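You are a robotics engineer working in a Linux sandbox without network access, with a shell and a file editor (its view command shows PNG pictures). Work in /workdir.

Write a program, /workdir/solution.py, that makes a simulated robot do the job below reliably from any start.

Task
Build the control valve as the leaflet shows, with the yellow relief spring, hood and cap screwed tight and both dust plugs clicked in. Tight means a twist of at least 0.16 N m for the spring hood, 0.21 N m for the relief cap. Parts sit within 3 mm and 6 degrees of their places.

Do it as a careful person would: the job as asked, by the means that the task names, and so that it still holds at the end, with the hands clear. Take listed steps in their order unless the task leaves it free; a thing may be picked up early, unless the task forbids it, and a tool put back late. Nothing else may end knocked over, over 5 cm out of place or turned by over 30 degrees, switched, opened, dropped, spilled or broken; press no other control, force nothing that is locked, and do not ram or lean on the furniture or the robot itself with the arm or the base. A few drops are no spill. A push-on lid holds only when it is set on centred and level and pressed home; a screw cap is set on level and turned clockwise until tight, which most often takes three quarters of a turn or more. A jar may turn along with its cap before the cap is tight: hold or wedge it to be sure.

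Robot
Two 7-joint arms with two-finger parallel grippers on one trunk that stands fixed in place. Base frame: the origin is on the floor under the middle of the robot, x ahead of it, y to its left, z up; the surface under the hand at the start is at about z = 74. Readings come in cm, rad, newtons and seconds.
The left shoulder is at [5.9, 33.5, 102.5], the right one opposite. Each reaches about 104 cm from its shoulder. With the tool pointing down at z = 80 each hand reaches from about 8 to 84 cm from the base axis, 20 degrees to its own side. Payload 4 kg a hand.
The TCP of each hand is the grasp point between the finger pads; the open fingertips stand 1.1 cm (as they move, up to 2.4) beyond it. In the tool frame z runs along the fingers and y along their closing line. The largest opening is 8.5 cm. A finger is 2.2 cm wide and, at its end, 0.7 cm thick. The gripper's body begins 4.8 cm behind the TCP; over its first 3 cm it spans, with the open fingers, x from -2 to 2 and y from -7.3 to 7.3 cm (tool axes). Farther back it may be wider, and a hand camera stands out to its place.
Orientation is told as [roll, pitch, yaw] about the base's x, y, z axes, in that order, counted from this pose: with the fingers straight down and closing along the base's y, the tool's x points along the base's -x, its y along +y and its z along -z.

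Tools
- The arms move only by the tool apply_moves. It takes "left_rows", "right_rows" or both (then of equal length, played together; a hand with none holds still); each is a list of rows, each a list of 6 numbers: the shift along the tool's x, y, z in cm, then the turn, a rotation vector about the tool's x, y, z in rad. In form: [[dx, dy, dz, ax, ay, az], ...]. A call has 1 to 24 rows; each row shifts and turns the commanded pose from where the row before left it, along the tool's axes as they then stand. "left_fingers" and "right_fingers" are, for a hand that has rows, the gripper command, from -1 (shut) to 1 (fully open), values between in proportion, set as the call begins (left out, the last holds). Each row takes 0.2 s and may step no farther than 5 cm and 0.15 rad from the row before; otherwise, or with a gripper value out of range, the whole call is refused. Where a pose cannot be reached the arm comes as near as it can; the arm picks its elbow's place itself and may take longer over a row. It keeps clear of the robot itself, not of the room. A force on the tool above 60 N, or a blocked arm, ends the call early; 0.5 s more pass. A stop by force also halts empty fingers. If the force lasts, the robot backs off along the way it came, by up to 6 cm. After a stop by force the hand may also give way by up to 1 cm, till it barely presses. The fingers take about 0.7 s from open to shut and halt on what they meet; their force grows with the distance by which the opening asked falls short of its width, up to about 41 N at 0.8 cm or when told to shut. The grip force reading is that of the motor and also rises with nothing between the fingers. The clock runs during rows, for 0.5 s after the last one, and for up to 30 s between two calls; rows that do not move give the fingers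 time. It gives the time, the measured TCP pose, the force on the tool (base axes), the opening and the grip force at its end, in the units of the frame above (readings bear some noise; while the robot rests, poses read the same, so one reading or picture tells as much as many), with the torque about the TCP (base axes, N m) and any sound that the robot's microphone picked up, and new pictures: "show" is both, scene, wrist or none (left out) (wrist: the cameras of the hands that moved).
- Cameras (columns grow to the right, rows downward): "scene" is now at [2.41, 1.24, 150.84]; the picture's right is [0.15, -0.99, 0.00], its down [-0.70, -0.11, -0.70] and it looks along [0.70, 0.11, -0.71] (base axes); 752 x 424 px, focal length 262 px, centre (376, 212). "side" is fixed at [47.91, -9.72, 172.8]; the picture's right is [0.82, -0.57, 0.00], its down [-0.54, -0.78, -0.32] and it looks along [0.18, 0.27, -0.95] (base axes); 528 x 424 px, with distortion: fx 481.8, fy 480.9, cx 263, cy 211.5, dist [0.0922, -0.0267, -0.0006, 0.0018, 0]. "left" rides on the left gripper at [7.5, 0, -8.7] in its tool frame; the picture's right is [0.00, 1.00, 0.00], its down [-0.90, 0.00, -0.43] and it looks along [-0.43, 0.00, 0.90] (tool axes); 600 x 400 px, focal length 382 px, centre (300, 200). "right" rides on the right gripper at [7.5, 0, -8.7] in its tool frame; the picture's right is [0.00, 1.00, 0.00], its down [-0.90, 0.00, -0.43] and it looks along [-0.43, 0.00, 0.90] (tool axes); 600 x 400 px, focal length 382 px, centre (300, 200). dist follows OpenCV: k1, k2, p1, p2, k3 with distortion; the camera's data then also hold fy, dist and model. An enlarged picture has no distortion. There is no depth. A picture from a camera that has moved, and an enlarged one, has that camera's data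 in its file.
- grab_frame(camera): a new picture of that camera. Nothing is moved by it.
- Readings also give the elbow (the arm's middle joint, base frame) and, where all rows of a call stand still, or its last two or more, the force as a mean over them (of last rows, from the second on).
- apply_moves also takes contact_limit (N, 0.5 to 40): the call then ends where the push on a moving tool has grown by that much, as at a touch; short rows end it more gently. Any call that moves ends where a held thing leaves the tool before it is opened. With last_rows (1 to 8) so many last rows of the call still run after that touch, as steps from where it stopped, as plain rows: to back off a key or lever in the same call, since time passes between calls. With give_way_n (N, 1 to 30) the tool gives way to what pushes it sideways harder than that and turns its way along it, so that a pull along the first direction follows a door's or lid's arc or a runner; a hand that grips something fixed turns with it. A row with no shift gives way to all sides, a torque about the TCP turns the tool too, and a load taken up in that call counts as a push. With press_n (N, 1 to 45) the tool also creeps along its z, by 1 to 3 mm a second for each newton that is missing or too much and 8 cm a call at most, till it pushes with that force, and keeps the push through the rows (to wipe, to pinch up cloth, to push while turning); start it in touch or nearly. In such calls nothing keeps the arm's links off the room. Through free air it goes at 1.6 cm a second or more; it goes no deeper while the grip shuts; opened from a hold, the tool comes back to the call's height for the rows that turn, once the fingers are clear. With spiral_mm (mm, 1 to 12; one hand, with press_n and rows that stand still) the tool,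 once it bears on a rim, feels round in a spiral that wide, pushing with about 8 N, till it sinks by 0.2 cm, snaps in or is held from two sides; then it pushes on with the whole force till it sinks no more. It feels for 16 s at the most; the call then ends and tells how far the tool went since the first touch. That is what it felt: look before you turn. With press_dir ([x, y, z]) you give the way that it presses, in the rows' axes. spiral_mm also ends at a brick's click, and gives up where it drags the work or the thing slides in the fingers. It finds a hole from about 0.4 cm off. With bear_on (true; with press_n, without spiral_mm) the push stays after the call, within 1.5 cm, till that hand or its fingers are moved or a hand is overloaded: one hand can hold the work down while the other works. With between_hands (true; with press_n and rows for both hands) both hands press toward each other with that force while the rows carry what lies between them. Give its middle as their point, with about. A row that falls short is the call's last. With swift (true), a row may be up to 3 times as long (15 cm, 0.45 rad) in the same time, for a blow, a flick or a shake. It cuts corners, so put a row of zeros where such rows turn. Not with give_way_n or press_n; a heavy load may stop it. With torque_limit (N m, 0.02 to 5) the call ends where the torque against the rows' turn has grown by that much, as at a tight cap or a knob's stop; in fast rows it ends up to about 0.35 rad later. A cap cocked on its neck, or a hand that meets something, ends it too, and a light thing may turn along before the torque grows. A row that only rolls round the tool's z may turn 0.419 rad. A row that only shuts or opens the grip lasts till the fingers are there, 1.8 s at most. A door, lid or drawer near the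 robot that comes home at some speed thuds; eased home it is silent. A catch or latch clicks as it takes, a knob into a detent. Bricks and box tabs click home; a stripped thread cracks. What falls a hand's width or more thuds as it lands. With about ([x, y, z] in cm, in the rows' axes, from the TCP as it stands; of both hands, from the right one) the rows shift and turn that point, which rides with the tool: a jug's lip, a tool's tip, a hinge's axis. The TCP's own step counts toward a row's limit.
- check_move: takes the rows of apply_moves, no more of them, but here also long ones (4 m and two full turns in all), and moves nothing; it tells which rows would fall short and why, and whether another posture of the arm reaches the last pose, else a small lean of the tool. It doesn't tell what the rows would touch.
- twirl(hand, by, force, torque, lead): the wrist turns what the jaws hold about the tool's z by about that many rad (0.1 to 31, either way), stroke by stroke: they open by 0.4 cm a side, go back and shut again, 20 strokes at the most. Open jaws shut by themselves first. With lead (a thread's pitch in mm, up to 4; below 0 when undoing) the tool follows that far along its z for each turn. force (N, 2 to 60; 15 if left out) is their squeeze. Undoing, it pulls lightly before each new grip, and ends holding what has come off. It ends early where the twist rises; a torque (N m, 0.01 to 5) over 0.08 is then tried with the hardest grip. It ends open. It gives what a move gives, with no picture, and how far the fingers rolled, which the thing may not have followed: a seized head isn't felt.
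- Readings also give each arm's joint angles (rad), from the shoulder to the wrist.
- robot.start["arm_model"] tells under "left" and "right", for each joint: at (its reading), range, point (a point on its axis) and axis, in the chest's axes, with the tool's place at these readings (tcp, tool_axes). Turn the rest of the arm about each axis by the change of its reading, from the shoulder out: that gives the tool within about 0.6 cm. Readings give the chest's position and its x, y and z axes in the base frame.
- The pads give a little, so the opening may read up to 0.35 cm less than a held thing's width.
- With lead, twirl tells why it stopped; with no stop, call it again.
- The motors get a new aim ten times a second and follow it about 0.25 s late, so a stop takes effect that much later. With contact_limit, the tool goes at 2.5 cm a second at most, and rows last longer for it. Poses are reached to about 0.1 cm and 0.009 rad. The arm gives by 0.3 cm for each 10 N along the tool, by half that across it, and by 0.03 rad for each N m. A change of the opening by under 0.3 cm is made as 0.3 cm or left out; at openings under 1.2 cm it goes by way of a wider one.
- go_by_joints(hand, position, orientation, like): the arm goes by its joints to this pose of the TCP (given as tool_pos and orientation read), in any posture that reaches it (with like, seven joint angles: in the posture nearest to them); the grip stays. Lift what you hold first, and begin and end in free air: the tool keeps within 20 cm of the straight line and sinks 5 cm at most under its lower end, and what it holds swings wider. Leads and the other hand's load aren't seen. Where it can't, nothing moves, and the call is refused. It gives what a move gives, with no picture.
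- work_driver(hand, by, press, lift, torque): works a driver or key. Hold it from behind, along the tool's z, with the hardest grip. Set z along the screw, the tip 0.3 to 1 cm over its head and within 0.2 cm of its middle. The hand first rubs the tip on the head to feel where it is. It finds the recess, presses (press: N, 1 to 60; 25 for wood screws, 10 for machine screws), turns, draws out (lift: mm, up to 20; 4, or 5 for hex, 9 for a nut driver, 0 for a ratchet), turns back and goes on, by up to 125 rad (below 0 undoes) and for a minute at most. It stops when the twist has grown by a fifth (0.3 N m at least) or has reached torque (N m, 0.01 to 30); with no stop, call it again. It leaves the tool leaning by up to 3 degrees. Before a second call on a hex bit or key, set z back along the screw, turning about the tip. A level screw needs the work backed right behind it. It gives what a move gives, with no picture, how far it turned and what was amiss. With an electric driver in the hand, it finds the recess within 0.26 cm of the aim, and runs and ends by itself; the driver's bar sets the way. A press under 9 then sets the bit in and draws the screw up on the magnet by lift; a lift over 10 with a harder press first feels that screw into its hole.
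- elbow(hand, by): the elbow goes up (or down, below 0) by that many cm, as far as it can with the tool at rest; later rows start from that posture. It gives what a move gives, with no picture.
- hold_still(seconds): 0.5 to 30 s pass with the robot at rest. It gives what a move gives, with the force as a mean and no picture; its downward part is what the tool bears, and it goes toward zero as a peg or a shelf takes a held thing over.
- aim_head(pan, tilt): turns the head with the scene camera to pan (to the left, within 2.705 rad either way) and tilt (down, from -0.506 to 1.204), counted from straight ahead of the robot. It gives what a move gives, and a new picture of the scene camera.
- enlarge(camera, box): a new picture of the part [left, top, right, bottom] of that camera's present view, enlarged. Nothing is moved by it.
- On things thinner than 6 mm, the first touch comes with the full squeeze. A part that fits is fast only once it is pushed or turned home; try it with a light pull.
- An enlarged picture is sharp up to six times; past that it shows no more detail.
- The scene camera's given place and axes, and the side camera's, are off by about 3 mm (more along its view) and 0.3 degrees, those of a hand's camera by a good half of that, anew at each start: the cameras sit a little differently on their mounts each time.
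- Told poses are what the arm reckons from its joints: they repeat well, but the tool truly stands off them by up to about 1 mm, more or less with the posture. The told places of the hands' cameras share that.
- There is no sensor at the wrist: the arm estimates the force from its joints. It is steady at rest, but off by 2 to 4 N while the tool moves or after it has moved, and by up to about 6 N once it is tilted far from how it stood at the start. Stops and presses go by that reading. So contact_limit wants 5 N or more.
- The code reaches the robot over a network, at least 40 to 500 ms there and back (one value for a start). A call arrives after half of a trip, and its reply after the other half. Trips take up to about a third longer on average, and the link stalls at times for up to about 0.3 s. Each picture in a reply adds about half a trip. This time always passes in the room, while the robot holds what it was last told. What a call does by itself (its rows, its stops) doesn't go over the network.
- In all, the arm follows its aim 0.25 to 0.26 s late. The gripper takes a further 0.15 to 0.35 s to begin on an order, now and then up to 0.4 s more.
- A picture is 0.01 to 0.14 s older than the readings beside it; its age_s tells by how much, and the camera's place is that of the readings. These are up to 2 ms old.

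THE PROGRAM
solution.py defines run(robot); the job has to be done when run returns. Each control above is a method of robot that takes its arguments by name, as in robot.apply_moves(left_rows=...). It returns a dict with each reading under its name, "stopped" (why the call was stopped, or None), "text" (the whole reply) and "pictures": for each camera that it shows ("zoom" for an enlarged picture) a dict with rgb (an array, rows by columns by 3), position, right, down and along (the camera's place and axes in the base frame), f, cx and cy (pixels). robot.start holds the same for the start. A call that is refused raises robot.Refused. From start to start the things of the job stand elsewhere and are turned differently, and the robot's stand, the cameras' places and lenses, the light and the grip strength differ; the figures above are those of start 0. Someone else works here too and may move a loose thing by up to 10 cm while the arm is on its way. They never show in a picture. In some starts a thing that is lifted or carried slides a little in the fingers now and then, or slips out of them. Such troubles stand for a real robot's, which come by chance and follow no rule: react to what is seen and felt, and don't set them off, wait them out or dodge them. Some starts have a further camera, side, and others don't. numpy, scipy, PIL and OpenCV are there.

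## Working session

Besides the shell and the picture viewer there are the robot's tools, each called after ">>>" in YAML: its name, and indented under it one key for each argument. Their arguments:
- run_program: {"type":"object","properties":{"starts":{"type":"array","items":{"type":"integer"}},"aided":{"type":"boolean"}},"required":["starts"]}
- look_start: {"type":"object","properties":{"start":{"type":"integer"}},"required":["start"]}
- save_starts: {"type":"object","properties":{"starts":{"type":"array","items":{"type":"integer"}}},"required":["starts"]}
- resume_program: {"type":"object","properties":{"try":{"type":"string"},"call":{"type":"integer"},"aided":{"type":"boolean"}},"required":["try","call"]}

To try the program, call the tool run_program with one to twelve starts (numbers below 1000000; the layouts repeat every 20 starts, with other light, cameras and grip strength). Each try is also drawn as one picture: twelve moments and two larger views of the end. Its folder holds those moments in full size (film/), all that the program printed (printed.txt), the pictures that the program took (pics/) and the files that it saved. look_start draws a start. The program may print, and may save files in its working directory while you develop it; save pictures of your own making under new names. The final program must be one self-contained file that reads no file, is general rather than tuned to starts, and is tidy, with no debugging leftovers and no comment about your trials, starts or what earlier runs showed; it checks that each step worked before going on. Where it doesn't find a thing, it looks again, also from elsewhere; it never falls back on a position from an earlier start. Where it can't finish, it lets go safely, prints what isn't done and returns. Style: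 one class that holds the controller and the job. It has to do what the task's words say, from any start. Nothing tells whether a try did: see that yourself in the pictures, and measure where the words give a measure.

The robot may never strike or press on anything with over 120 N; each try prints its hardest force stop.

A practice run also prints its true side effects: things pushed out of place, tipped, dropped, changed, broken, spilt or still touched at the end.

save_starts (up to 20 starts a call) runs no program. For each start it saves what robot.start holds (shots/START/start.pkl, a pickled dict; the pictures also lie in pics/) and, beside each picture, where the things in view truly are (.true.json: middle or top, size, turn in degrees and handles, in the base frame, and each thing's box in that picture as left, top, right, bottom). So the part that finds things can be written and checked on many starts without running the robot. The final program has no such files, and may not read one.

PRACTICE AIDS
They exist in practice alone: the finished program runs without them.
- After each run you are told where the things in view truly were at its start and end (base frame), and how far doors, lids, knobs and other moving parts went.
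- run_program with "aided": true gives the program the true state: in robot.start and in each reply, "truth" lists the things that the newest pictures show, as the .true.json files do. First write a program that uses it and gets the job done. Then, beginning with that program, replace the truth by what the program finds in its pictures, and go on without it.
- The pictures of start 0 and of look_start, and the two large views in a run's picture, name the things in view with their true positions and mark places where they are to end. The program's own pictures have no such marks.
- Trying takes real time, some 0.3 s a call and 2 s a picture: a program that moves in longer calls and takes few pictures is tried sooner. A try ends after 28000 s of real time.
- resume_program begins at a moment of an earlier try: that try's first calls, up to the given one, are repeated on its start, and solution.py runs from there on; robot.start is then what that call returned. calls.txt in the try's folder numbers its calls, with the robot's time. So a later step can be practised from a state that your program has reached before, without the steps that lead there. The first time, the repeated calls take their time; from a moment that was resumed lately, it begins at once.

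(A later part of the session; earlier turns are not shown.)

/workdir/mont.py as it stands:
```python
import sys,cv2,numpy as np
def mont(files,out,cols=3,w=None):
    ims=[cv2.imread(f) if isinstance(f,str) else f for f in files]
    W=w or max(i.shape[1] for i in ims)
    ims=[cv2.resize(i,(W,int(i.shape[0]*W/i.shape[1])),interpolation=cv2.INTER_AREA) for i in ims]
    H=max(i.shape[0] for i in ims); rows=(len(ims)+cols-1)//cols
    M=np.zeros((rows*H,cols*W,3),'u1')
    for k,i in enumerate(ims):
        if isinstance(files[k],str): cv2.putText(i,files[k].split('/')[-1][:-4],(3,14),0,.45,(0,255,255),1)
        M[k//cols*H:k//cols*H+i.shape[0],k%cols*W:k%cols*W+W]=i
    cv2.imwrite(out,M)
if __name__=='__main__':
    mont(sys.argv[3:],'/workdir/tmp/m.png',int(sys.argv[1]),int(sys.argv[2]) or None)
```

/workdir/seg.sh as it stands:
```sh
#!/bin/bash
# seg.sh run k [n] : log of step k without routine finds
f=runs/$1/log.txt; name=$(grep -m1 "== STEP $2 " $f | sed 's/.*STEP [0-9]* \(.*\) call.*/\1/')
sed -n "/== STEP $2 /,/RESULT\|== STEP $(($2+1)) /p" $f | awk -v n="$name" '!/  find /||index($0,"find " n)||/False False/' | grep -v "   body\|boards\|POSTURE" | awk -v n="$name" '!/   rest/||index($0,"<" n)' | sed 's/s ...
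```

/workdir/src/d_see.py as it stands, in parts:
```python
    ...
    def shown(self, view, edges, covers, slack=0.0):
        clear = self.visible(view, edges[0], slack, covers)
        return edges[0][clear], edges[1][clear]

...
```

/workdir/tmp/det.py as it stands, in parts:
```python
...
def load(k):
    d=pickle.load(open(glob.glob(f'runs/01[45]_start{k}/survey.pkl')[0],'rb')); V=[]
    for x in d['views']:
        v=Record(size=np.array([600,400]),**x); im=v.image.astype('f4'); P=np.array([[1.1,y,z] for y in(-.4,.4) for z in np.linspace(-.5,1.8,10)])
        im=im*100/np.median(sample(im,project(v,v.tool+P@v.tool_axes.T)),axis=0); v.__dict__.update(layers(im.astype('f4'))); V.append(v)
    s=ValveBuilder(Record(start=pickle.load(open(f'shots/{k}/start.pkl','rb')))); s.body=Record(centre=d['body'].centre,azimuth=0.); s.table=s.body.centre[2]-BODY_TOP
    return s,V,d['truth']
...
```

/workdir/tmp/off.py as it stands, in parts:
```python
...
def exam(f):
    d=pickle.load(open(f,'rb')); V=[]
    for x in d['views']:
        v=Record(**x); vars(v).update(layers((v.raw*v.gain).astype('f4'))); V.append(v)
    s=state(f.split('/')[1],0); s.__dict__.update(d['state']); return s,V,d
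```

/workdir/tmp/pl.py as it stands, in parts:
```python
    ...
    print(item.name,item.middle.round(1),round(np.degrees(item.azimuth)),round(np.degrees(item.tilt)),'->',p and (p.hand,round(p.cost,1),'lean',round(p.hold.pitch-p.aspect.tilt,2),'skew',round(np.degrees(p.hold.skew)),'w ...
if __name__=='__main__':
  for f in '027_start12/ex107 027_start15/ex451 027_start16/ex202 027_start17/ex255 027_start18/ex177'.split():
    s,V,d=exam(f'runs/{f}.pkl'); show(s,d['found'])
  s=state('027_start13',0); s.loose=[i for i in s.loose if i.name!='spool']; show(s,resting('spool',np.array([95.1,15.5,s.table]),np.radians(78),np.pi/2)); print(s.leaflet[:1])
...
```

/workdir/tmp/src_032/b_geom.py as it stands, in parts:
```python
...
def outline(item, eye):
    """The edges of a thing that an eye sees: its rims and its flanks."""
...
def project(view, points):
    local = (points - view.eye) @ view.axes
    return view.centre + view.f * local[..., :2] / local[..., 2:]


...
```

>>> run_program:
  starts: [40,41,42,44,45,46,47,49,50,51]
  aided: true

```text
start 40: the program ran to its end; ended at 1283 s after 569 calls; force stops 0; side effects: none; picture: runs/032_start40/film.png
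truly, at the start (base frame, cm): valve spool middle [74.4, 31.1, 80.0], turned -66.0 degrees; spring collar middle [68.0, 28.3, 76.8], turned -66.0 degrees; centring spring middle [72.2, 36.2, 77.6], turned -66.0 degrees; spring collar middle [65.8, 33.4, 76.8], turned -66.0 degrees; relief poppet middle [84.9, 16.8, 76.1], turned -176.0 degrees; yellow relief spring middle [73.6, -23.6, 77.9], turned -112.0 degrees; copper washer middle [71.1, -10.8, 77.3], turned -112.0 degrees; spring hood middle [69.2, 41.0, 79.3], turned -66.0 degrees; relief cap middle [69.1, -15.9, 78.2], turned -112.0 degrees; red dust plug middle [63.6, 38.5, 77.3], turned -66.0 degrees; blue dust plug middle [67.1, -21.0, 77.3], turned -112.0 degrees
truly, at the end (base frame, cm): valve spool middle [71.0, 13.2, 81.1], turned -82.0 degrees; spring collar middle [71.0, 13.2, 86.0], turned -74.0 degrees; centring spring middle [71.0, 13.2, 84.4], turned -151.0 degrees; spring collar middle [71.0, 13.2, 82.8], turned -73.0 degrees; relief poppet middle [71.0, 6.8, 82.3], turned -140.0 degrees; yellow relief spring middle [71.0, 6.8, 83.1], turned -100.0 degrees; copper washer middle [71.0, 6.7, 81.5], turned -123.0 degrees; spring hood middle [71.0, 13.2, 84.3], turned -89.0 degrees; relief cap middle [71.0, 6.8, 83.5], turned -95.0 degrees; red dust plug middle [71.0, 17.8, 81.4], turned -157.0 degrees; blue dust plug middle [71.0, 2.2, 81.4], turned -52.0 degrees; spool parts board middle [68.7, 34.6, 75.8], turned -67.0 degrees; relief parts board middle [72.1, -17.1, 75.9], turned -112.0 degrees; green relief spring middle [75.6, -18.5, 77.9], turned -112.0 degrees
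The valve is built.

start 41: the program ran to its end; ended at 1307 s after 564 calls; force stops 0; side effects: none; picture: runs/032_start41/film.png
truly, at the start (base frame, cm): valve spool middle [74.5, 27.3, 80.0], turned -79.0 degrees; spring collar middle [67.6, 26.0, 76.8], turned -79.0 degrees; centring spring middle [73.5, 32.7, 77.6], turned -79.0 degrees; spring collar middle [66.6, 31.4, 76.8], turned -79.0 degrees; relief poppet middle [84.9, 3.9, 76.1], turned 92.0 degrees; yellow relief spring middle [75.8, -25.9, 77.9], turned -98.0 degrees; copper washer middle [70.4, -14.1, 77.3], turned -98.0 degrees; spring hood middle [71.7, 38.1, 79.3], turned -79.0 degrees; relief cap middle [69.6, -19.5, 78.2], turned -98.0 degrees; red dust plug middle [65.6, 36.9, 77.3], turned -79.0 degrees; blue dust plug middle [68.8, -24.9, 77.3], turned -98.0 degrees; spool parts board middle [69.8, 32.0, 75.8], turned -79.0 degrees
truly, at the end (base frame, cm): valve spool middle [71.0, 8.2, 81.1], turned -103.0 degrees; spring collar middle [71.0, 8.2, 82.8], turned -88.0 degrees; centring spring middle [71.0, 8.2, 84.4], turned -176.0 degrees; spring collar middle [71.0, 8.2, 86.0], turned -102.0 degrees; relief poppet middle [71.0, 1.8, 82.3], turned 85.0 degrees; yellow relief spring middle [71.0, 1.7, 83.1], turned -43.0 degrees; copper washer middle [71.0, 1.8, 81.5], turned -113.0 degrees; spring hood middle [71.0, 8.2, 84.3], turned -109.0 degrees; relief cap middle [71.0, 1.8, 83.5], turned -97.0 degrees; red dust plug middle [71.0, 12.8, 81.4], turned -161.0 degrees; blue dust plug middle [71.0, -2.8, 81.4], turned -23.0 degrees; spool parts board middle [69.8, 32.0, 75.8], turned -79.0 degrees; relief parts board middle [72.8, -20.0, 75.9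], turned -98.0 degrees; green relief spring middle [76.5, -20.5, 77.9], turned -98.0 degrees
The valve is built.

start 42: the program ran to its end; ended at 1017 s after 524 calls; force stops 0; side effects: none; picture: runs/032_start42/film.png
truly, at the start (base frame, cm): valve spool middle [70.7, 25.1, 80.0], turned -55.0 degrees; spring collar middle [65.0, 21.1, 76.8], turned -55.0 degrees; centring spring middle [67.5, 29.6, 77.6], turned -55.0 degrees; spring collar middle [61.8, 25.6, 76.8], turned -55.0 degrees; relief poppet middle [77.8, 5.7, 76.1], turned 153.0 degrees; yellow relief spring middle [74.2, -32.4, 77.9], turned -77.0 degrees; copper washer middle [64.9, -23.2, 77.3], turned -77.0 degrees; spring hood middle [63.6, 33.7, 79.3], turned -55.0 degrees; relief cap middle [66.1, -28.6, 78.2], turned -77.0 degrees; red dust plug middle [58.5, 30.2, 77.3], turned -55.0 degrees; blue dust plug middle [67.4, -33.9, 77.3], turned -77.0 degrees; spool parts board middle [64.4, 27.4, 75.8], turned -55.0 degrees; relief parts board middle [69.3, -27.9, 75.9], turned -77.0 degrees
truly, at the end (base frame, cm): valve spool middle [71.0, 3.2, 81.1], turned -73.0 degrees; spring collar middle [71.0, 3.2, 82.8], turned -64.0 degrees; centring spring middle [71.0, 3.1, 84.4], turned -39.0 degrees; spring collar middle [71.0, 3.2, 86.0], turned -84.0 degrees; relief poppet middle [76.8, 9.0, 74.5], turned -154.0 degrees; yellow relief spring middle [74.2, -32.4, 77.9], turned -77.0 degrees; copper washer middle [64.9, -23.2, 77.3], turned -77.0 degrees; spring hood middle [71.0, 3.2, 84.3], turned -77.0 degrees; relief cap middle [66.1, -28.6, 78.2], turned -77.0 degrees; red dust plug middle [58.5, 30.2, 77.3], turned -55.0 degrees; blue dust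 plug middle [67.4, -33.9, 77.3], turned -77.0 degrees; spool parts board middle [64.4, 27.4, 75.8], turned -55.0 degrees; relief parts board middle [69.3, -27.9, 75.9], turned -77.0 degrees; green relief spring middle [73.0, -27.0, 77.9], turned -77.0 degrees
Not fitted: poppet, yellow spring, washer, cap, red plug, blue plug

start 44: the program ran to its end; ended at 1146 s after 600 calls; force stops 0; side effects: none; picture: runs/032_start44/film.png
truly, at the start (base frame, cm): valve spool middle [72.2, 26.4, 80.0], turned -61.0 degrees; spring collar middle [66.1, 22.9, 76.8], turned -61.0 degrees; centring spring middle [69.5, 31.2, 77.6], turned -61.0 degrees; spring collar middle [63.4, 27.7, 76.8], turned -61.0 degrees; relief poppet middle [53.9, -8.2, 76.1], turned 141.0 degrees; yellow relief spring middle [61.7, -25.0, 77.9], turned -103.0 degrees; copper washer middle [57.4, -12.7, 77.3], turned -103.0 degrees; spring hood middle [66.1, 35.6, 79.3], turned -61.0 degrees; relief cap middle [56.1, -18.1, 78.2], turned -103.0 degrees; red dust plug middle [60.7, 32.6, 77.3], turned -61.0 degrees; blue dust plug middle [54.8, -23.4, 77.3], turned -103.0 degrees; spool parts board middle [66.2, 29.3, 75.8], turned -61.0 degrees; green relief spring middle [62.9, -19.7, 77.9], turned -103.0 degrees; relief parts board middle [59.2, -18.8, 75.9], turned -103.0 degrees
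truly, at the end (base frame, cm): valve spool middle [71.0, 8.2, 81.1], turned -76.0 degrees; spring collar middle [71.0, 8.2, 86.0], turned -83.0 degrees; centring spring middle [71.0, 8.2, 84.4], turned -37.0 degrees; spring collar middle [71.0, 8.2, 82.8], turned -83.0 degrees; relief poppet middle [71.0, 1.8, 82.3], turned -161.0 degrees; yellow relief spring middle [71.0, 1.8, 83.1], turned -35.0 degrees; copper washer middle [71.0, 1.8, 81.5], turned -115.0 degrees; spring hood middle [71.0, 8.2, 84.3], turned -83.0 degrees; relief cap middle [71.0, 1.8, 83.5], turned -96.0 degrees; red dust plug middle [71.0, 12.8, 81.4], turned -143.0 degrees; blue dust plug middle [71.0, -2.8, 81.4], turned -36.0 degrees; green relief spring middle [62.9, -19.7, 77.9], turned -103.0 degrees; relief parts board middle [59.2, -18.8, 75.9], turned -103.0 degrees; spool parts board middle [66.2, 29.3, 75.8], turned -61.0 degrees
The valve is built.

start 45: the program ran to its end; ended at 1290 s after 650 calls; force stops 0; side effects: none; picture: runs/032_start45/film.png
truly, at the start (base frame, cm): valve spool middle [70.0, 29.0, 80.0], turned -86.0 degrees; spring collar middle [63.0, 28.5, 76.8], turned -86.0 degrees; centring spring middle [69.6, 34.5, 77.6], turned -86.0 degrees; spring collar middle [62.6, 34.0, 76.8], turned -86.0 degrees; relief poppet middle [60.2, 7.1, 76.1], turned -142.0 degrees; yellow relief spring middle [72.8, -28.3, 77.9], turned -71.0 degrees; copper washer middle [62.7, -20.2, 77.3], turned -71.0 degrees; spring hood middle [68.5, 40.0, 79.3], turned -86.0 degrees; relief cap middle [64.4, -25.4, 78.2], turned -71.0 degrees; red dust plug middle [62.3, 39.6, 77.3], turned -86.0 degrees; blue dust plug middle [66.2, -30.6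, 77.3], turned -71.0 degrees; green relief spring middle [71.1, -23.1, 77.9], turned -71.0 degrees; relief parts board middle [67.5, -24.3, 75.9], turned -71.0 degrees
truly, at the end (base frame, cm): valve spool middle [71.0, 8.2, 81.1], turned -101.0 degrees; spring collar middle [71.0, 8.2, 82.8], turned -87.0 degrees; centring spring middle [71.0, 8.2, 84.4], turned -170.0 degrees; spring collar middle [71.0, 8.2, 86.0], turned -118.0 degrees; relief poppet middle [71.0, 1.8, 82.3], turned -141.0 degrees; yellow relief spring middle [71.0, 1.8, 83.1], turned -28.0 degrees; copper washer middle [71.0, 1.8, 81.5], turned 10.0 degrees; spring hood middle [71.0, 8.2, 84.3], turned -115.0 degrees; relief cap middle [71.0, 1.8, 83.5], turned 25.0 degrees; red dust plug middle [71.0, 12.8, 81.5], turned -177.0 degrees; blue dust plug middle [71.0, -2.8, 81.4], turned 12.0 degrees; spool parts board middle [65.8, 34.2, 75.8], turned -86.0 degrees; relief parts board middle [67.5, -24.3, 75.9], turned -71.0 degrees; green relief spring middle [71.1, -23.1, 77.9], turned -71.0 degrees
The valve is built.

start 46: the program ran to its end; ended at 1260 s after 576 calls; force stops 0; side effects: none; picture: runs/032_start46/film.png
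truly, at the start (base frame, cm): valve spool middle [70.2, 25.6, 80.0], turned -70.0 degrees; spring collar middle [63.6, 23.2, 76.8], turned -70.0 degrees; centring spring middle [68.3, 30.8, 77.6], turned -70.0 degrees; spring collar middle [61.7, 28.4, 76.8], turned -70.0 degrees; relief poppet middle [62.6, -18.0, 76.1], turned 21.0 degrees; yellow relief spring middle [77.8, -30.1, 77.9], turned -90.0 degrees; copper washer middle [70.8, -19.1, 77.3], turned -90.0 degrees; spring hood middle [65.6, 35.7, 79.3], turned -70.0 degrees; relief cap middle [70.8, -24.6, 78.2], turned -90.0 degrees; red dust plug middle [59.8, 33.6, 77.3], turned -70.0 degrees; blue dust plug middle [70.8, -30.1, 77.3], turned -90.0 degrees; spool parts board middle [64.7, 29.5, 75.8], turned -70.0 degrees
truly, at the end (base frame, cm): valve spool middle [71.0, 8.2, 81.1], turned -84.0 degrees; spring collar middle [71.0, 8.2, 86.0], turned -85.0 degrees; centring spring middle [71.0, 8.2, 84.4], turned -175.0 degrees; spring collar middle [71.0, 8.2, 82.8], turned -86.0 degrees; relief poppet middle [71.0, 1.8, 82.3], turned 44.0 degrees; yellow relief spring middle [71.0, 1.8, 83.1], turned -53.0 degrees; copper washer middle [71.0, 1.8, 81.5], turned 14.0 degrees; spring hood middle [71.0, 8.2, 84.3], turned -93.0 degrees; relief cap middle [71.0, 1.8, 83.5], turned -102.0 degrees; red dust plug middle [71.0, 12.8, 81.5], turned -160.0 degrees; blue dust plug middle [71.0, -2.8, 81.4], turned -15.0 degrees; spool parts board middle [64.7, 29.5, 75.8], turned -70.0 degrees; relief parts board middle [74.0, -24.6, 75.9], turned -90.0 degrees; green relief spring middle [77.8, -24.6, 77.9], turned -90.0 degrees
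The valve is built.

start 47: the program ran to its end; ended at 1225 s after 627 calls; force stops 0; side effects: none; picture: runs/032_start47/film.png
truly, at the start (base frame, cm): valve spool middle [59.9, 17.0, 80.0], turned -110.0 degrees; spring collar middle [53.3, 19.4, 76.8], turned -110.0 degrees; centring spring middle [61.8, 22.2, 77.6], turned -110.0 degrees; spring collar middle [55.2, 24.6, 76.8], turned -110.0 degrees; relief poppet middle [58.9, -25.5, 76.1], turned 115.0 degrees; yellow relief spring middle [80.7, -24.6, 77.9], turned -89.0 degrees; copper washer middle [73.6, -13.7, 77.3], turned -89.0 degrees; spring hood middle [62.9, 27.7, 79.3], turned -110.0 degrees; relief cap middle [73.7, -19.2, 78.2], turned -89.0 degrees; red dust plug middle [57.1, 29.8, 77.3], turned -110.0 degrees; blue dust plug middle [73.7, -24.7, 77.3], turned -89.0 degrees; spool parts board middle [58.2, 23.5, 75.8], turned -110.0 degrees; relief parts board middle [76.9, -19.2, 75.9], turned -89.0 degrees; green relief spring middle [80.7, -19.1, 77.9], turned -89.0 degrees
truly, at the end (base frame, cm): valve spool middle [71.0, 8.2, 81.1], turned -119.0 degrees; spring collar middle [71.0, 8.2, 86.0], turned -133.0 degrees; centring spring middle [71.0, 8.2, 84.4], turned -126.0 degrees; spring collar middle [71.0, 8.2, 82.8], turned -149.0 degrees; relief poppet middle [71.0, 1.8, 82.3], turned 146.0 degrees; yellow relief spring middle [71.0, 1.8, 83.1], turned -26.0 degrees; copper washer middle [71.0, 1.8, 81.5], turned -122.0 degrees; spring hood middle [71.0, 8.2, 84.3], turned -125.0 degrees; relief cap middle [71.0, 1.8, 83.5], turned -128.0 degrees; red dust plug middle [71.0, 12.8, 81.5], turned 176.0 degrees; blue dust plug middle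 [71.0, -2.8, 81.4], turned -17.0 degrees; spool parts board middle [58.2, 23.5, 75.8], turned -110.0 degrees; relief parts board middle [76.9, -19.2, 75.9], turned -90.0 degrees; green relief spring middle [80.7, -19.1, 77.9], turned -90.0 degrees
The valve is built.

start 49: the program ran to its end; ended at 1989 s after 1047 calls; force stops 0; side effects: none; picture: runs/032_start49/film.png
truly, at the start (base frame, cm): valve spool middle [72.4, 28.9, 80.0], turned -77.0 degrees; spring collar middle [65.6, 27.3, 76.8], turned -77.0 degrees; centring spring middle [71.1, 34.3, 77.6], turned -77.0 degrees; spring collar middle [64.3, 32.7, 76.8], turned -77.0 degrees; relief poppet middle [73.5, -6.3, 77.1], turned -26.0 degrees; yellow relief spring middle [78.2, -27.4, 77.9], turned -96.0 degrees; copper washer middle [72.5, -15.7, 77.3], turned -96.0 degrees; spring hood middle [69.1, 39.6, 79.3], turned -77.0 degrees; relief cap middle [71.9, -21.1, 78.2], turned -96.0 degrees; red dust plug middle [63.0, 38.2, 77.3], turned -77.0 degrees; blue dust plug middle [71.3, -26.6, 77.3], turned -96.0 degrees; relief parts board middle [75.1, -21.5, 75.9], turned -96.0 degrees; green relief spring middle [78.8, -21.9, 77.9], turned -96.0 degrees
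truly, at the end (base frame, cm): valve spool middle [71.0, 8.2, 81.1], turned -53.0 degrees; spring collar middle [71.0, 8.2, 86.0], turned -16.0 degrees; centring spring middle [71.0, 8.2, 84.4], turned 7.0 degrees; spring collar middle [71.0, 8.2, 82.8], turned -74.0 degrees; relief poppet middle [71.0, 1.8, 82.3], turned -79.0 degrees; yellow relief spring middle [71.0, 1.8, 83.1], turned -68.0 degrees; copper washer middle [71.0, 1.8, 81.5], turned -113.0 degrees; spring hood middle [71.0, 8.2, 84.3], turned -105.0 degrees; relief cap middle [71.0, 1.8, 83.5], turned 144.0 degrees; red dust plug middle [71.0, 12.8, 81.4], turned -167.0 degrees; blue dust plug middle [71.0, -2.8, 81.4], turned -29.0 degrees; spool parts board middle [67.4, 33.4, 75.8], turned -77.0 degrees; relief parts board middle [75.1, -21.5, 75.9], turned -96.0 degrees; green relief spring middle [78.8, -21.9, 77.9], turned -96.0 degrees
The valve is built.

start 50: the program ran to its end; ended at 1275 s after 611 calls; force stops 0; side effects: none; picture: runs/032_start50/film.png
truly, at the start (base frame, cm): valve spool middle [67.5, 34.8, 80.0], turned -119.0 degrees; spring collar middle [61.4, 38.2, 76.8], turned -119.0 degrees; centring spring middle [70.1, 39.6, 77.6], turned -119.0 degrees; spring collar middle [64.0, 43.0, 76.8], turned -119.0 degrees; relief poppet middle [85.5, -12.1, 76.1], turned 69.0 degrees; yellow relief spring middle [70.1, -19.2, 77.9], turned -88.0 degrees; copper washer middle [62.7, -8.5, 77.3], turned -88.0 degrees; spring hood middle [72.2, 44.9, 79.3], turned -119.0 degrees; relief cap middle [62.9, -14.0, 78.2], turned -88.0 degrees; red dust plug middle [66.7, 47.9, 77.3], turned -119.0 degrees; blue dust plug middle [63.1, -19.5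, 77.3], turned -88.0 degrees; spool parts board middle [66.8, 41.4, 75.8], turned -119.0 degrees; green relief spring middle [69.9, -13.7, 77.9], turned -88.0 degrees; relief parts board middle [66.1, -13.9, 75.9], turned -88.0 degrees
truly, at the end (base frame, cm): valve spool middle [71.0, 18.2, 81.1], turned -134.0 degrees; spring collar middle [71.0, 18.2, 82.8], turned -150.0 degrees; centring spring middle [71.0, 18.2, 84.4], turned -163.0 degrees; spring collar middle [71.0, 18.2, 86.0], turned -142.0 degrees; relief poppet middle [71.0, 11.8, 82.3], turned 91.0 degrees; yellow relief spring middle [71.0, 11.8, 83.1], turned -99.0 degrees; copper washer middle [71.0, 11.8, 81.5], turned 12.0 degrees; spring hood middle [71.0, 18.2, 84.3], turned -133.0 degrees; relief cap middle [71.0, 11.8, 83.5], turned -95.0 degrees; red dust plug middle [71.0, 22.8, 81.4], turned 145.0 degrees; blue dust plug middle [71.0, 7.2, 81.4], turned -27.0 degrees; spool parts board middle [66.8, 41.4, 75.8], turned -119.0 degrees; relief parts board middle [66.1, -13.9, 75.9], turned -88.0 degrees; green relief spring middle [69.9, -13.7, 77.9], turned -88.0 degrees
The valve is built.

start 51: the program ran to its end; ended at 1106 s after 562 calls; force stops 0; side effects: none; picture: runs/032_start51/film.png
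truly, at the start (base frame, cm): valve spool middle [70.5, 23.8, 80.0], turned -101.0 degrees; spring collar middle [63.6, 25.1, 76.8], turned -101.0 degrees; centring spring middle [71.5, 29.3, 77.6], turned -101.0 degrees; spring collar middle [64.6, 30.5, 76.8], turned -101.0 degrees; relief poppet middle [60.0, -4.9, 76.1], turned -156.0 degrees; yellow relief spring middle [77.8, -26.3, 77.9], turned -92.0 degrees; copper washer middle [71.1, -15.1, 77.3], turned -92.0 degrees; spring hood middle [71.7, 34.9, 79.3], turned -101.0 degrees; relief cap middle [71.0, -20.5, 78.2], turned -92.0 degrees; red dust plug middle [65.7, 36.0, 77.3], turned -101.0 degrees; blue dust plug middle [70.8, -26.0, 77.3], turned -92.0 degrees
truly, at the end (base frame, cm): valve spool middle [71.0, 8.2, 81.1], turned -116.0 degrees; spring collar middle [71.0, 8.2, 82.8], turned -86.0 degrees; centring spring middle [71.0, 8.3, 84.4], turned -167.0 degrees; spring collar middle [71.0, 8.2, 86.0], turned -146.0 degrees; relief poppet middle [71.0, 1.8, 82.3], turned -149.0 degrees; yellow relief spring middle [71.0, 1.8, 83.1], turned -75.0 degrees; copper washer middle [71.0, 1.8, 81.5], turned -112.0 degrees; spring hood middle [71.0, 8.2, 84.3], turned -123.0 degrees; relief cap middle [71.0, 1.8, 83.5], turned -108.0 degrees; red dust plug middle [71.0, 12.8, 81.4], turned 177.0 degrees; blue dust plug middle [71.0, -2.8, 81.4], turned -17.0 degrees; spool parts board middle [67.8, 30.0, 75.8], turned -101.0 degrees; relief parts board middle [74.2, -20.6, 75.9], turned -92.0 degrees; green relief spring middle [78.0, -20.8, 77.9], turned -92.0 degrees
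The valve is built.
```

```bash
cd /workdir; export W=170; sed -n '/SURVEY/,/== STEP 0/p' runs/032_start42/log.txt | grep -v "find\|body v" | head -30 | cut -c1-170; echo ...; ./seg.sh 032_start42 5 16; echo; grep "TRUTH MOVED\|SET DOWN\|picked False\|lowered .* False\|left the tool\|sighted.*False\|SURVEY [a-z]" runs/032_*/log.txt | cut -c10-190
```

```text
[25] SURVEY None
[110]    exam v29 <cap [66.12,-28.67,76.46] a13 t0> 0.83 E[-0.01,0.07,-0.11] t0 0:0.83 90:0.17 180:0.51 4s
[126]    exam v32 <spool [70.68,25.14,74.5] a0 t0> 0.86 E[0.03,-0.04,0.0] t0 0:0.86 90:0.22 7s
[142]    exam v35 <poppet [77.83,5.68,73.95] a0 t0> 0.76 E[-0.04,0.01,0.05] t0 0:0.76 96:0.20 3s
[142]   boards ([69.41,-27.73,0.23] [64.58,27.64,0.63]) leaflet [97.63,4.39,-0.23,10.0,20.65]
[148]    rest v38 <poppet [77.84,5.66,73.95] a0 t0> 0.85 [0.01,-0.02,0.0] E[-0.06,0.02,0.05] t0
[148]  pick <poppet [77.84,5.66,73.95] a0 t0> left cost 0.72 pitch 0.25 w 0.60  from <poppet [77.84,5.66,73.95] a0 t0> to <poppet [56.01,0.0,74.11] a-38 t0>
[155]    rest v40 <poppet [77.81,5.7,73.95] a0 t0> 0.83 [-0.03,0.05,0.0] E[-0.01,-0.0,0.05] t0
[163]  picked True 0.61 [0.38,1.18,-0.09,0.62,0.21,1.12,-0.47]
[163]  SET DOWN poppet
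[165]     ! stopped in row 4 (left hand): the held thing left the tool
[166] == STEP 0 spool call 95 cpu 32
[679] SURVEY poppet
[767]    exam v98 <poppet [75.07,10.35,74.84] a-53 t96> 0.50 E[0.55,0.03,-0.11] t96 0:0.18 96:0.50 F:0.57 3s
[777]    exam v101 <poppet [75.17,10.43,74.65] a-53 t96> 0.57 E[0.43,0.02,0.07] t96 0:0.09 96:0.57 F:0.57 5s
[792]    exam v104 <poppet [67.9,29.65,75.61] a-173 t15> 0.30 E[10.76,-19.92,-3.14] t96 0:0.25 96:0.10 F:0.40 5s
[804]    exam v107 <poppet [77.65,7.07,75.0] a110 t96> 0.49 E[-0.12,-0.07,-0.27] t96 0:0.08 96:0.49 F:0.48 5s
[816]    exam v110 <poppet [73.93,12.0,74.94] a-42 t96> 0.32 E[1.75,-1.12,-0.21] t96 0:0.20 96:0.32 F:0.29 3s
[827]    exam v113 <poppet [68.04,-2.37,75.71] a-81 t96> 0.31 E[0.24,15.85,-0.98] t96 0:0.12 96:0.31 F:0.21 4s
[827]   boards ([64.58,27.63,0.61] [69.42,-27.71,0.22]) leaflet [97.66,4.26,-0.23,10.0,20.53]
[841]    exam v116 <poppet [77.39,6.97,74.88] a105 t96> 0.48 E[-0.06,-0.01,-0.16] t96 0:0.02 96:0.48 F:0.50 4s
[841] SURVEY None
[925]    exam v143 <poppet [75.09,10.37,74.78] a-51 t96> 0.56 E[0.48,0.02,-0.06] t96 0:0.20 96:0.56 F:0.56 6s
[938]    exam v146 <poppet [75.15,10.39,74.67] a-51 t96> 0.58 E[0.4,0.03,0.06] t96 0:0.20 96:0.58 F:0.63 6s
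[954]    exam v149 <poppet [67.85,29.85,75.85] a-160 t16> 0.26 E[10.84,-19.98,-3.37] t96 0:0.24 96:0.10 F:0.36 6s
[968]    exam v152 <poppet [67.18,-3.95,73.81] a0 t0> 0.23 E[1.54,16.05,-1.41] t96 0:0.23 96:0.08 F:0.33 5s
[981]    exam v155 <poppet [82.72,-13.51,75.16] a74 t96> 0.42 E[-15.74,14.64,-0.43] t96 0:0.11 96:0.42 F:0.41 6s
[994]    exam v158 <poppet [83.21,-11.41,75.16] a75 t96> 0.37 E[-14.87,12.87,-0.43] t96 0:0.11 96:0.37 F:0.37 6s
[994]   boards ([64.56,27.59,0.61] [69.38,-27.7,0.22]) leaflet [97.66,4.26,-0.23,10.0,20.53]
[1003]    rest v161 <poppet [75.15,10.39,74.67] a-51 t96> 0.22 [0.0,0.0,0.0] E[0.24,0.33,0.06] t96
...
[669] == STEP 5 poppet call 321 cpu 45
[679] exam v71 <poppet [77.99,7.25,72.78] a151 t18> 0.22 E[-1.1,1.12,-0.27] t96 0:0.00 96:0.20 F:0.32 6s
[679] SURVEY poppet
[767] exam v98 <poppet [75.07,10.35,74.84] a-53 t96> 0.50 E[0.55,0.03,-0.11] t96 0:0.18 96:0.50 F:0.57 3s
[777] exam v101 <poppet [75.17,10.43,74.65] a-53 t96> 0.57 E[0.43,0.02,0.07] t96 0:0.09 96:0.57 F:0.57 5s
[792] exam v104 <poppet [67.9,29.65,75.61] a-173 t15> 0.30 E[10.76,-19.92,-3.14] t96 0:0.25 96:0.10 F:0.40 5s
[804] exam v107 <poppet [77.65,7.07,75.0] a110 t96> 0.49 E[-0.12,-0.07,-0.27] t96 0:0.08 96:0.49 F:0.48 5s
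[816] exam v110 <poppet [73.93,12.0,74.94] a-42 t96> 0.32 E[1.75,-1.12,-0.21] t96 0:0.20 96:0.32 F:0.29 3s
[827] exam v113 <poppet [68.04,-2.37,75.71] a-81 t96> 0.31 E[0.24,15.85,-0.98] t96 0:0.12 96:0.31 F:0.21 4s
[827] find poppet <poppet [75.17,10.43,74.65] a-53 t96> E[0.19,0.39,0.07] t96 ((0.15 0.15) (0.30 0.14)) 29s
[841] exam v116 <poppet [77.39,6.97,74.88] a105 t96> 0.48 E[-0.06,-0.01,-0.16] t96 0:0.02 96:0.48 F:0.50 4s
[841] SURVEY None
[925] exam v143 <poppet [75.09,10.37,74.78] a-51 t96> 0.56 E[0.48,0.02,-0.06] t96 0:0.20 96:0.56 F:0.56 6s
[938] exam v146 <poppet [75.15,10.39,74.67] a-51 t96> 0.58 E[0.4,0.03,0.06] t96 0:0.20 96:0.58 F:0.63 6s
[954] exam v149 <poppet [67.85,29.85,75.85] a-160 t16> 0.26 E[10.84,-19.98,-3.37] t96 0:0.24 96:0.10 F:0.36 6s
[968] exam v152 <poppet [67.18,-3.95,73.81] a0 t0> 0.23 E[1.54,16.05,-1.41] t96 0:0.23 96:0.08 F:0.33 5s

start42/log.txt:[163]  SET DOWN poppet
start42/log.txt:[165]     ! stopped in row 4 (left hand): the held thing left the tool
start42/log.txt:[679] SURVEY poppet
start49/log.txt:[264]  SET DOWN poppet
start49/log.txt:[320]  lowered spool False [-1.24,-0.24,-6.62] [0.0,0.1,1.1]
start49/log.txt:[332]     ! stopped in row 12 (left hand): the held thing left the tool
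start49/log.txt:[332]  lowered spool False None [-1.0,0.1,0.5]
start49/log.txt:[332]   TRUTH MOVED valve spool [64.5,2.9,76.5] -> [56.5,3.3,74.8] tilt 90
start49/log.txt:[332]   TRUTH MOVED relief poppet [55.8,4.8,76.1] -> [54.8,4.8,76.1] tilt 0
start49/log.txt:[346]  sighted v73 spool False D ((0.32 0.10) (0.32 0.10) (0.31 0.10)) (0.31 0.20) <spool [70.95,8.1,75.53] a-23 t0> E[-11.7,-9.74,-6.23] t90
start49/log.txt:[358] SURVEY spool
start49/log.txt:[573]  SET DOWN spool
start49/log.txt:[1232]     ! stopped in row 7 (right hand): the held thing left the tool heard: thud
start49/log.txt:[1232]   TRUTH MOVED relief cap [60.5,-8.5,75.7] -> [60.0,-9.3,75.5] tilt 90
start49/log.txt:[1241]  sighted v177 cap False D ((0.13 0.80) (0.13 1.05) (0.14 -0.13)) (0.47 0.60) <cap [71.05,1.81,81.63] a53 t0> E[-14.99,-4.53,-7.98] t90
start49/log.txt:[1251] SURVEY cap
start49/log.txt:[1367]  SET DOWN cap
start49/log.txt:[1375]     ! stopped in row 6 (left hand): the held thing left the tool
start49/log.txt:[1388] SURVEY cap
start49/log.txt:[1505]  SET DOWN cap
start50/log.txt:[746]  lowered washer False [0.02,0.11,0.83] [0.8,-2.7,0.4]
start50/log.txt:[772]  sighted v81 washer False  ((0.80 1.02) (0.77 0.92) (0.80 0.90)) () <washer [71.06,11.72,82.31] a44 t0> E[-0.08,0.01,0.84] t15
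```

```bash
cd /workdir && export W=170; ./seg.sh 032_start49 0 18; echo; ./seg.sh 032_start50 7 30; R=runs/032_start42; python3 mont.py 3 560 $R/v101.jpg $R/v102.jpg $R/v103.jpg $R/v116.jpg $R/v117.jpg $R/v118.jpg
```

```text
[276] == STEP 0 spool call 167 cpu 69
[283] rest v65 <spool [72.37,28.91,74.34] a0 t0> 0.86 [-0.0,-0.02,0.0] E[0.03,-0.0,0.16] t0
[283] pick <spool [72.37,28.91,74.34] a0 t0> left cost 0.01 pitch 0.33 w 1.00 from <spool [72.37,28.91,74.34] a-7 t0> to <spool [70.9,8.08,75.53] a-22 t0>
[288] rest v67 <spool [72.37,28.89,74.34] a0 t0> 0.91 [-0.0,-0.01,0.0] E[0.03,0.01,0.16] t0
[296] picked True 0.99 [-0.03,0.77,-0.14,1.34,0.11,0.71,0.01]
[302] held v69 spool 0.51 [-1.76,-0.0,-0.04] 7.94 model E[-1.24,0.02,-1.72] t12 fit E[-0.23,0.02,-1.62] t12
[302] held v69 spool 0.00 [-0.48,0.01,-3.34] 9.90 model E[-1.24,0.02,-1.72] t12 fit E[-1.7,0.01,1.71] t12
[305] ! row 5 (left): CONTACT
[307] ! row 5 (left): CONTACT
[320] press 10 [-0.78,-0.29,-7.92] tip 2.07
[320] lowered spool False [-1.24,-0.24,-6.62] [0.0,0.1,1.1]
[324] held v70 spool 0.29 [-0.77,0.0,0.05] 7.57 model E[-2.72,-0.09,-0.46] t39 fit E[-2.68,-0.1,-0.42] t39
[324] held v70 spool 0.43 [-0.98,-0.03,-1.4] 7.11 model E[-2.72,-0.09,-0.46] t39 fit E[-2.42,-0.07,1.02] t39
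[332] ! row 12 (left): the held thing left the tool
[332] lowered spool False None [-1.0,0.1,0.5]
[332] TRUTH MOVED valve spool [64.5,2.9,76.5] -> [56.5,3.3,74.8] tilt 90
[332] TRUTH MOVED relief poppet [55.8,4.8,76.1] -> [54.8,4.8,76.1] tilt 0
[346] sighted v73 spool False D ((0.32 0.10) (0.32 0.10) (0.31 0.10)) (0.31 0.20) <spool [70.95,8.1,75.53] a-23 t0> E[-11.7,-9.74,-6.23] t90

[699] == STEP 7 washer call 352 cpu 43
[704] rest v75 <washer [62.7,-8.49,77.21] a0 t0> 0.98 [-0.06,-0.0,0.0] E[-0.01,-0.01,-0.06] t0
[704] pick <washer [62.7,-8.49,77.21] a0 t0> left cost 11.22 pitch 0.33 w 3.06 from <washer [62.7,-8.49,77.21] a-60 t0> to <washer [71.03,11.82,81.86] a45 t0>
[715] rest v77 <washer [62.73,-8.55,77.21] a0 t0> 0.95 [0.03,-0.06,0.0] E[-0.05,-0.0,-0.06] t0
[723] picked True 3.08 [0.38,0.98,-0.38,1.16,0.24,0.74,0.34]
[737] ! row 12 (left): CONTACT
[739] ! row 4 (left): CONTACT
[746] ! row 2 (left): it sank and bears again, or is held from two sides
[746] press 10 [0.0,0.18,-0.32] tip 0.51
[746] lowered washer False [0.02,0.11,0.83] [0.8,-2.7,0.4]
[753] ! row 13 (left): CONTACT
[755] ! row 4 (left): CONTACT
[761] ! row 2 (left): it sank and bears again, or is held from two sides
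[761] press 10 [-0.28,-0.06,-0.57] tip 0.31
[761] lowered washer True [0.05,0.07,0.64] [1.9,0.3,1.3]
[772] sighted v81 washer False ((0.80 1.02) (0.77 0.92) (0.80 0.90)) () <washer [71.06,11.72,82.31] a44 t0> E[-0.08,0.01,0.84] t15
[780] exam v82 <washer [71.08,11.69,82.14] a44 t0> 0.79 E[-0.11,0.08,0.11] t15 0:0.79 1s
[780] pick <washer [71.08,11.69,82.14] a44 t0> right cost 11.12 pitch 0.41 w 3.06 from <washer [71.08,11.69,82.14] a53 t0> to <washer [71.07,11.76,81.86] a45 t0>
[793] rest v86 <washer [71.03,11.74,82.14] a44 t0> 0.80 [-0.05,0.04,0.0] E[0.03,0.06,0.11] t15
[801] picked True 3.08 [0.49,1.06,-0.16,0.78,-0.0,0.92,0.38]
[812] lowered washer True [0.0,-0.03,0.8] [-1.3,0.7,4.4]
[816] sighted v88 washer True ((1.07 0.09)) () E[-0.04,0.0,-0.06] t0
[816] == STEP 8 cap call 414 cpu 49
```

View /workdir/tmp/m.png

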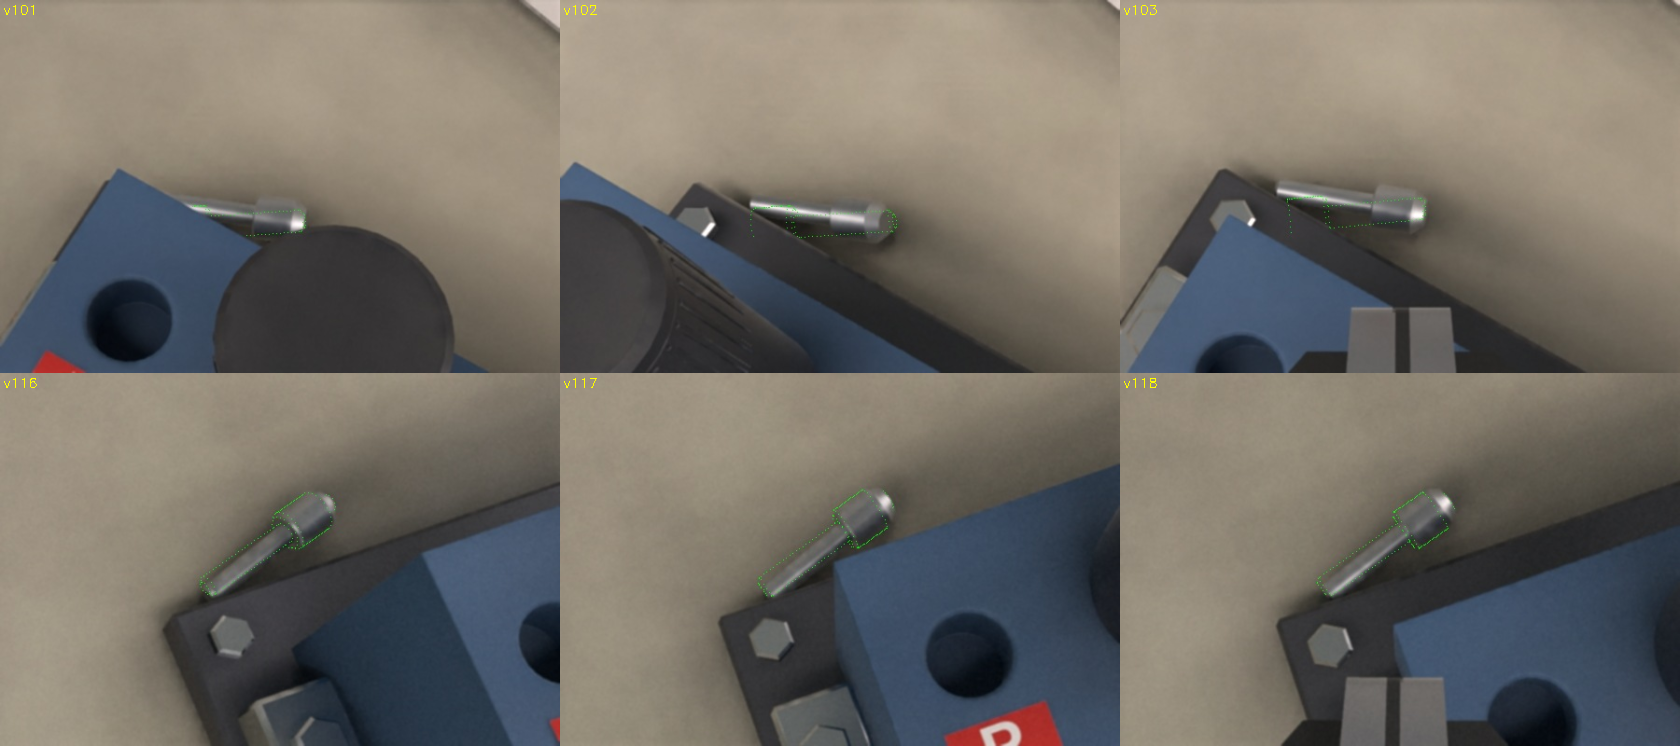

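```bash
cd /workdir
cat > tmp/exl.py <<'EOF'
exec(open('tmp/off.py').read())
import collections
L=[]
for f in sorted(glob.glob('runs/0*/ex*.pkl')):
    d=pickle.load(open(f,'rb')); it=d['item']
    if not d['truth']: continue
    t=min(d['truth'],key=lambda t:np.linalg.norm(t['centre']-it.middle)); dist=np.linalg.norm((t['centre']-it.middle)[:2])
    L.append((f,it.name,round(dist,1),round(t['tilt']),round(d['q'],2),round(np.linalg.norm(t['centre']-d['found'].middle),2)))
pickle.dump(L,open('tmp/exl.pkl','wb'))
C=collections.Counter((n,dist<2.5,tl>45) for f,n,dist,tl,q,e in L); print(sorted(C.items()))
for x in L:
    if x[1]=='poppet' and (x[2]<2.5 and x[3]>45 or x[2]>4 and x[4]>.4): print(x[0][5:-4],*x[2:],end=' | ')
print(t.keys())
EOF
python3 tmp/exl.py
```

```text
[(('blue plug', np.False_, False), 1), (('blue plug', np.False_, True), 7), (('blue plug', np.True_, False), 3), (('blue plug', np.True_, True), 2), (('cap', np.False_, False), 28), (('cap', np.False_, True), 2), (('cap', np.True_, False), 42), (('cap', np.True_, True), 4), (('centring spring', np.False_, False), 1), (('centring spring', np.False_, True), 8), (('centring spring', np.True_, False), 2), (('centring spring', np.True_, True), 24), (('collar', np.False_, False), 42), (('collar', np.True_, False), 24), (('collar', np.True_, True), 5), (('hood', np.True_, False), 12), (('hood', np.True_, True), 1), (('poppet', np.False_, False), 39), (('poppet', np.False_, True), 33), (('poppet', np.True_, False), 56), (('poppet', np.True_, True), 22), (('red plug', np.False_, True), 4), (('red plug', np.True_, False), 2), (('red plug', np.True_, True), 7), (('spool', np.False_, True), 147), (('spool', np.True_, False), 46), (('spool', np.True_, True), 20), (('washer', np.False_, False), 3), (('washer', np.True_,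 False), 35), (('yellow spring', np.False_, False), 2), (('yellow spring', np.False_, True), 7), (('yellow spring', np.True_, False), 3), (('yellow spring', np.True_, True), 40)]
027_start13/ex032 31.1 0 0.48 31.06 | 027_start15/ex249 0.3 96 0.68 0.13 | 027_start15/ex258 28.7 96 0.49 29.97 | 027_start15/ex261 2.1 96 0.63 0.42 | 027_start15/ex267 0.1 96 0.68 0.11 | 027_start16/ex202 0.3 96 0.52 0.33 | 027_start16/ex205 20.0 96 0.59 19.88 | 027_start16/ex218 19.8 96 0.59 19.76 | 027_start16/ex223 19.9 96 0.58 20.18 | 027_start16/ex228 20.7 96 0.56 21.53 | 027_start16/ex233 21.6 96 0.57 21.56 | 027_start16/ex238 21.6 96 0.56 21.49 | 027_start16/ex243 21.5 96 0.57 21.48 | 027_start16/ex248 21.5 96 0.57 21.44 | 027_start16/ex253 21.5 96 0.55 21.48 | 027_start16/ex258 21.4 96 0.55 21.34 | 027_start16/ex263 21.4 96 0.57 21.53 | 027_start16/ex268 21.5 96 0.57 21.53 | 027_start19/ex227 0.3 96 0.66 0.42 | 027_start19/ex230 1.7 96 0.59 0.6 | 027_start19/ex236 33.9 96 0.56 33.76 | 027_start19/ex243 0.4 96 0.66 0.42 | 028_start13/ex038 31.1 0 0.48 31.09 | 031_start26/ex041 29.2 0 0.45 28.44 | 031_start26/ex044 34.5 0 0.48 33.6 | 031_start26/ex193 0.1 96 0.8 0.05 | 031_start26/ex198 0.0 96 0.76 0.12 | 031_start26/ex203 0.7 96 0.54 0.19 | 031_start26/ex243 0.3 96 0.52 0.43 | 031_start26/ex246 1.7 96 0.4 0.41 | 031_start26/ex249 1.3 96 0.53 0.39 | 031_start26/ex258 33.2 96 0.48 33.06 | 031_start26/ex262 0.3 96 0.57 0.41 | 032_start42/ex098 0.0 96 0.5 0.56 | 032_start42/ex101 1.3 96 0.57 0.44 | 032_start42/ex107 1.1 96 0.49 0.31 | 032_start42/ex110 2.0 96 0.32 2.09 | 032_start42/ex116 0.4 96 0.48 0.17 | 032_start42/ex143 1.3 96 0.56 0.48 | 032_start42/ex146 1.1 96 0.58 0.41 | 032_start42/ex155 20.4 96 0.42 21.5 | 032_start42/ex162 0.4 96 0.46 0.26 | 032_start45/ex050 7.1 0 0.42 9.05 | 032_start45/ex059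 13.3 0 0.41 14.36 | 032_start47/ex047 54.1 0 0.48 53.19 | 032_start47/ex050 22.4 0 0.44 21.73 | 032_start49/ex053 11.1 0 0.44 12.16 | dict_keys(['name', 'centre', 'size', 'yaw', 'tilt', 'foot_top_z'])
```

```bash
cd /workdir && cat > tmp/exm.py <<'EOF'
exec(open('tmp/off.py').read())
def crop(v,it,half=3.6,size=260,draw=None,s=None,covers=()):
    c=project(v,it.middle); r=half*v.f/np.linalg.norm(it.middle-v.eye); k=size/2/r
    M=np.float32([[k,0,size/2-k*c[0]],[0,k,size/2-k*c[1]]]); im=cv2.warpAffine((v.raw*v.gain).clip(0,255).astype('u1'),M,(size,size),flags=cv2.INTER_CUBIC)[...,::-1].copy()
    if draw is not None:
        e=s.shown(v,outline(draw,v.eye),covers)
        for u,w in project(v,e[0])@M[:,:2].T+M[:,2]: cv2.circle(im,(int(u),int(w)),0,(0,255,0),-1)
    return im
if __name__=='__main__':
  ims=[]
  for f in sys.argv[1:]:
    s,V,d=exam(f'runs/{f}.pkl'); it=d['found']
    ims.append(np.hstack([crop(v,it,draw=it if i==2 else None,s=s,covers=d['covers']) for i,v in enumerate(V)])); cv2.putText(ims[-1],f+f" {d['q']:.2f}",(2,12),0,.45,(0,255,255))
  cv2.imwrite('tmp/m.png',np.vstack([np.hstack(ims[i:i+2]) for i in range(0,len(ims),2)]))
EOF
python3 tmp/exm.py 027_start15/ex249 027_start16/ex202 027_start19/ex227 031_start26/ex193 031_start26/ex243 032_start42/ex116 027_start16/ex205 031_start26/ex258
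```

```text
(no output)
```

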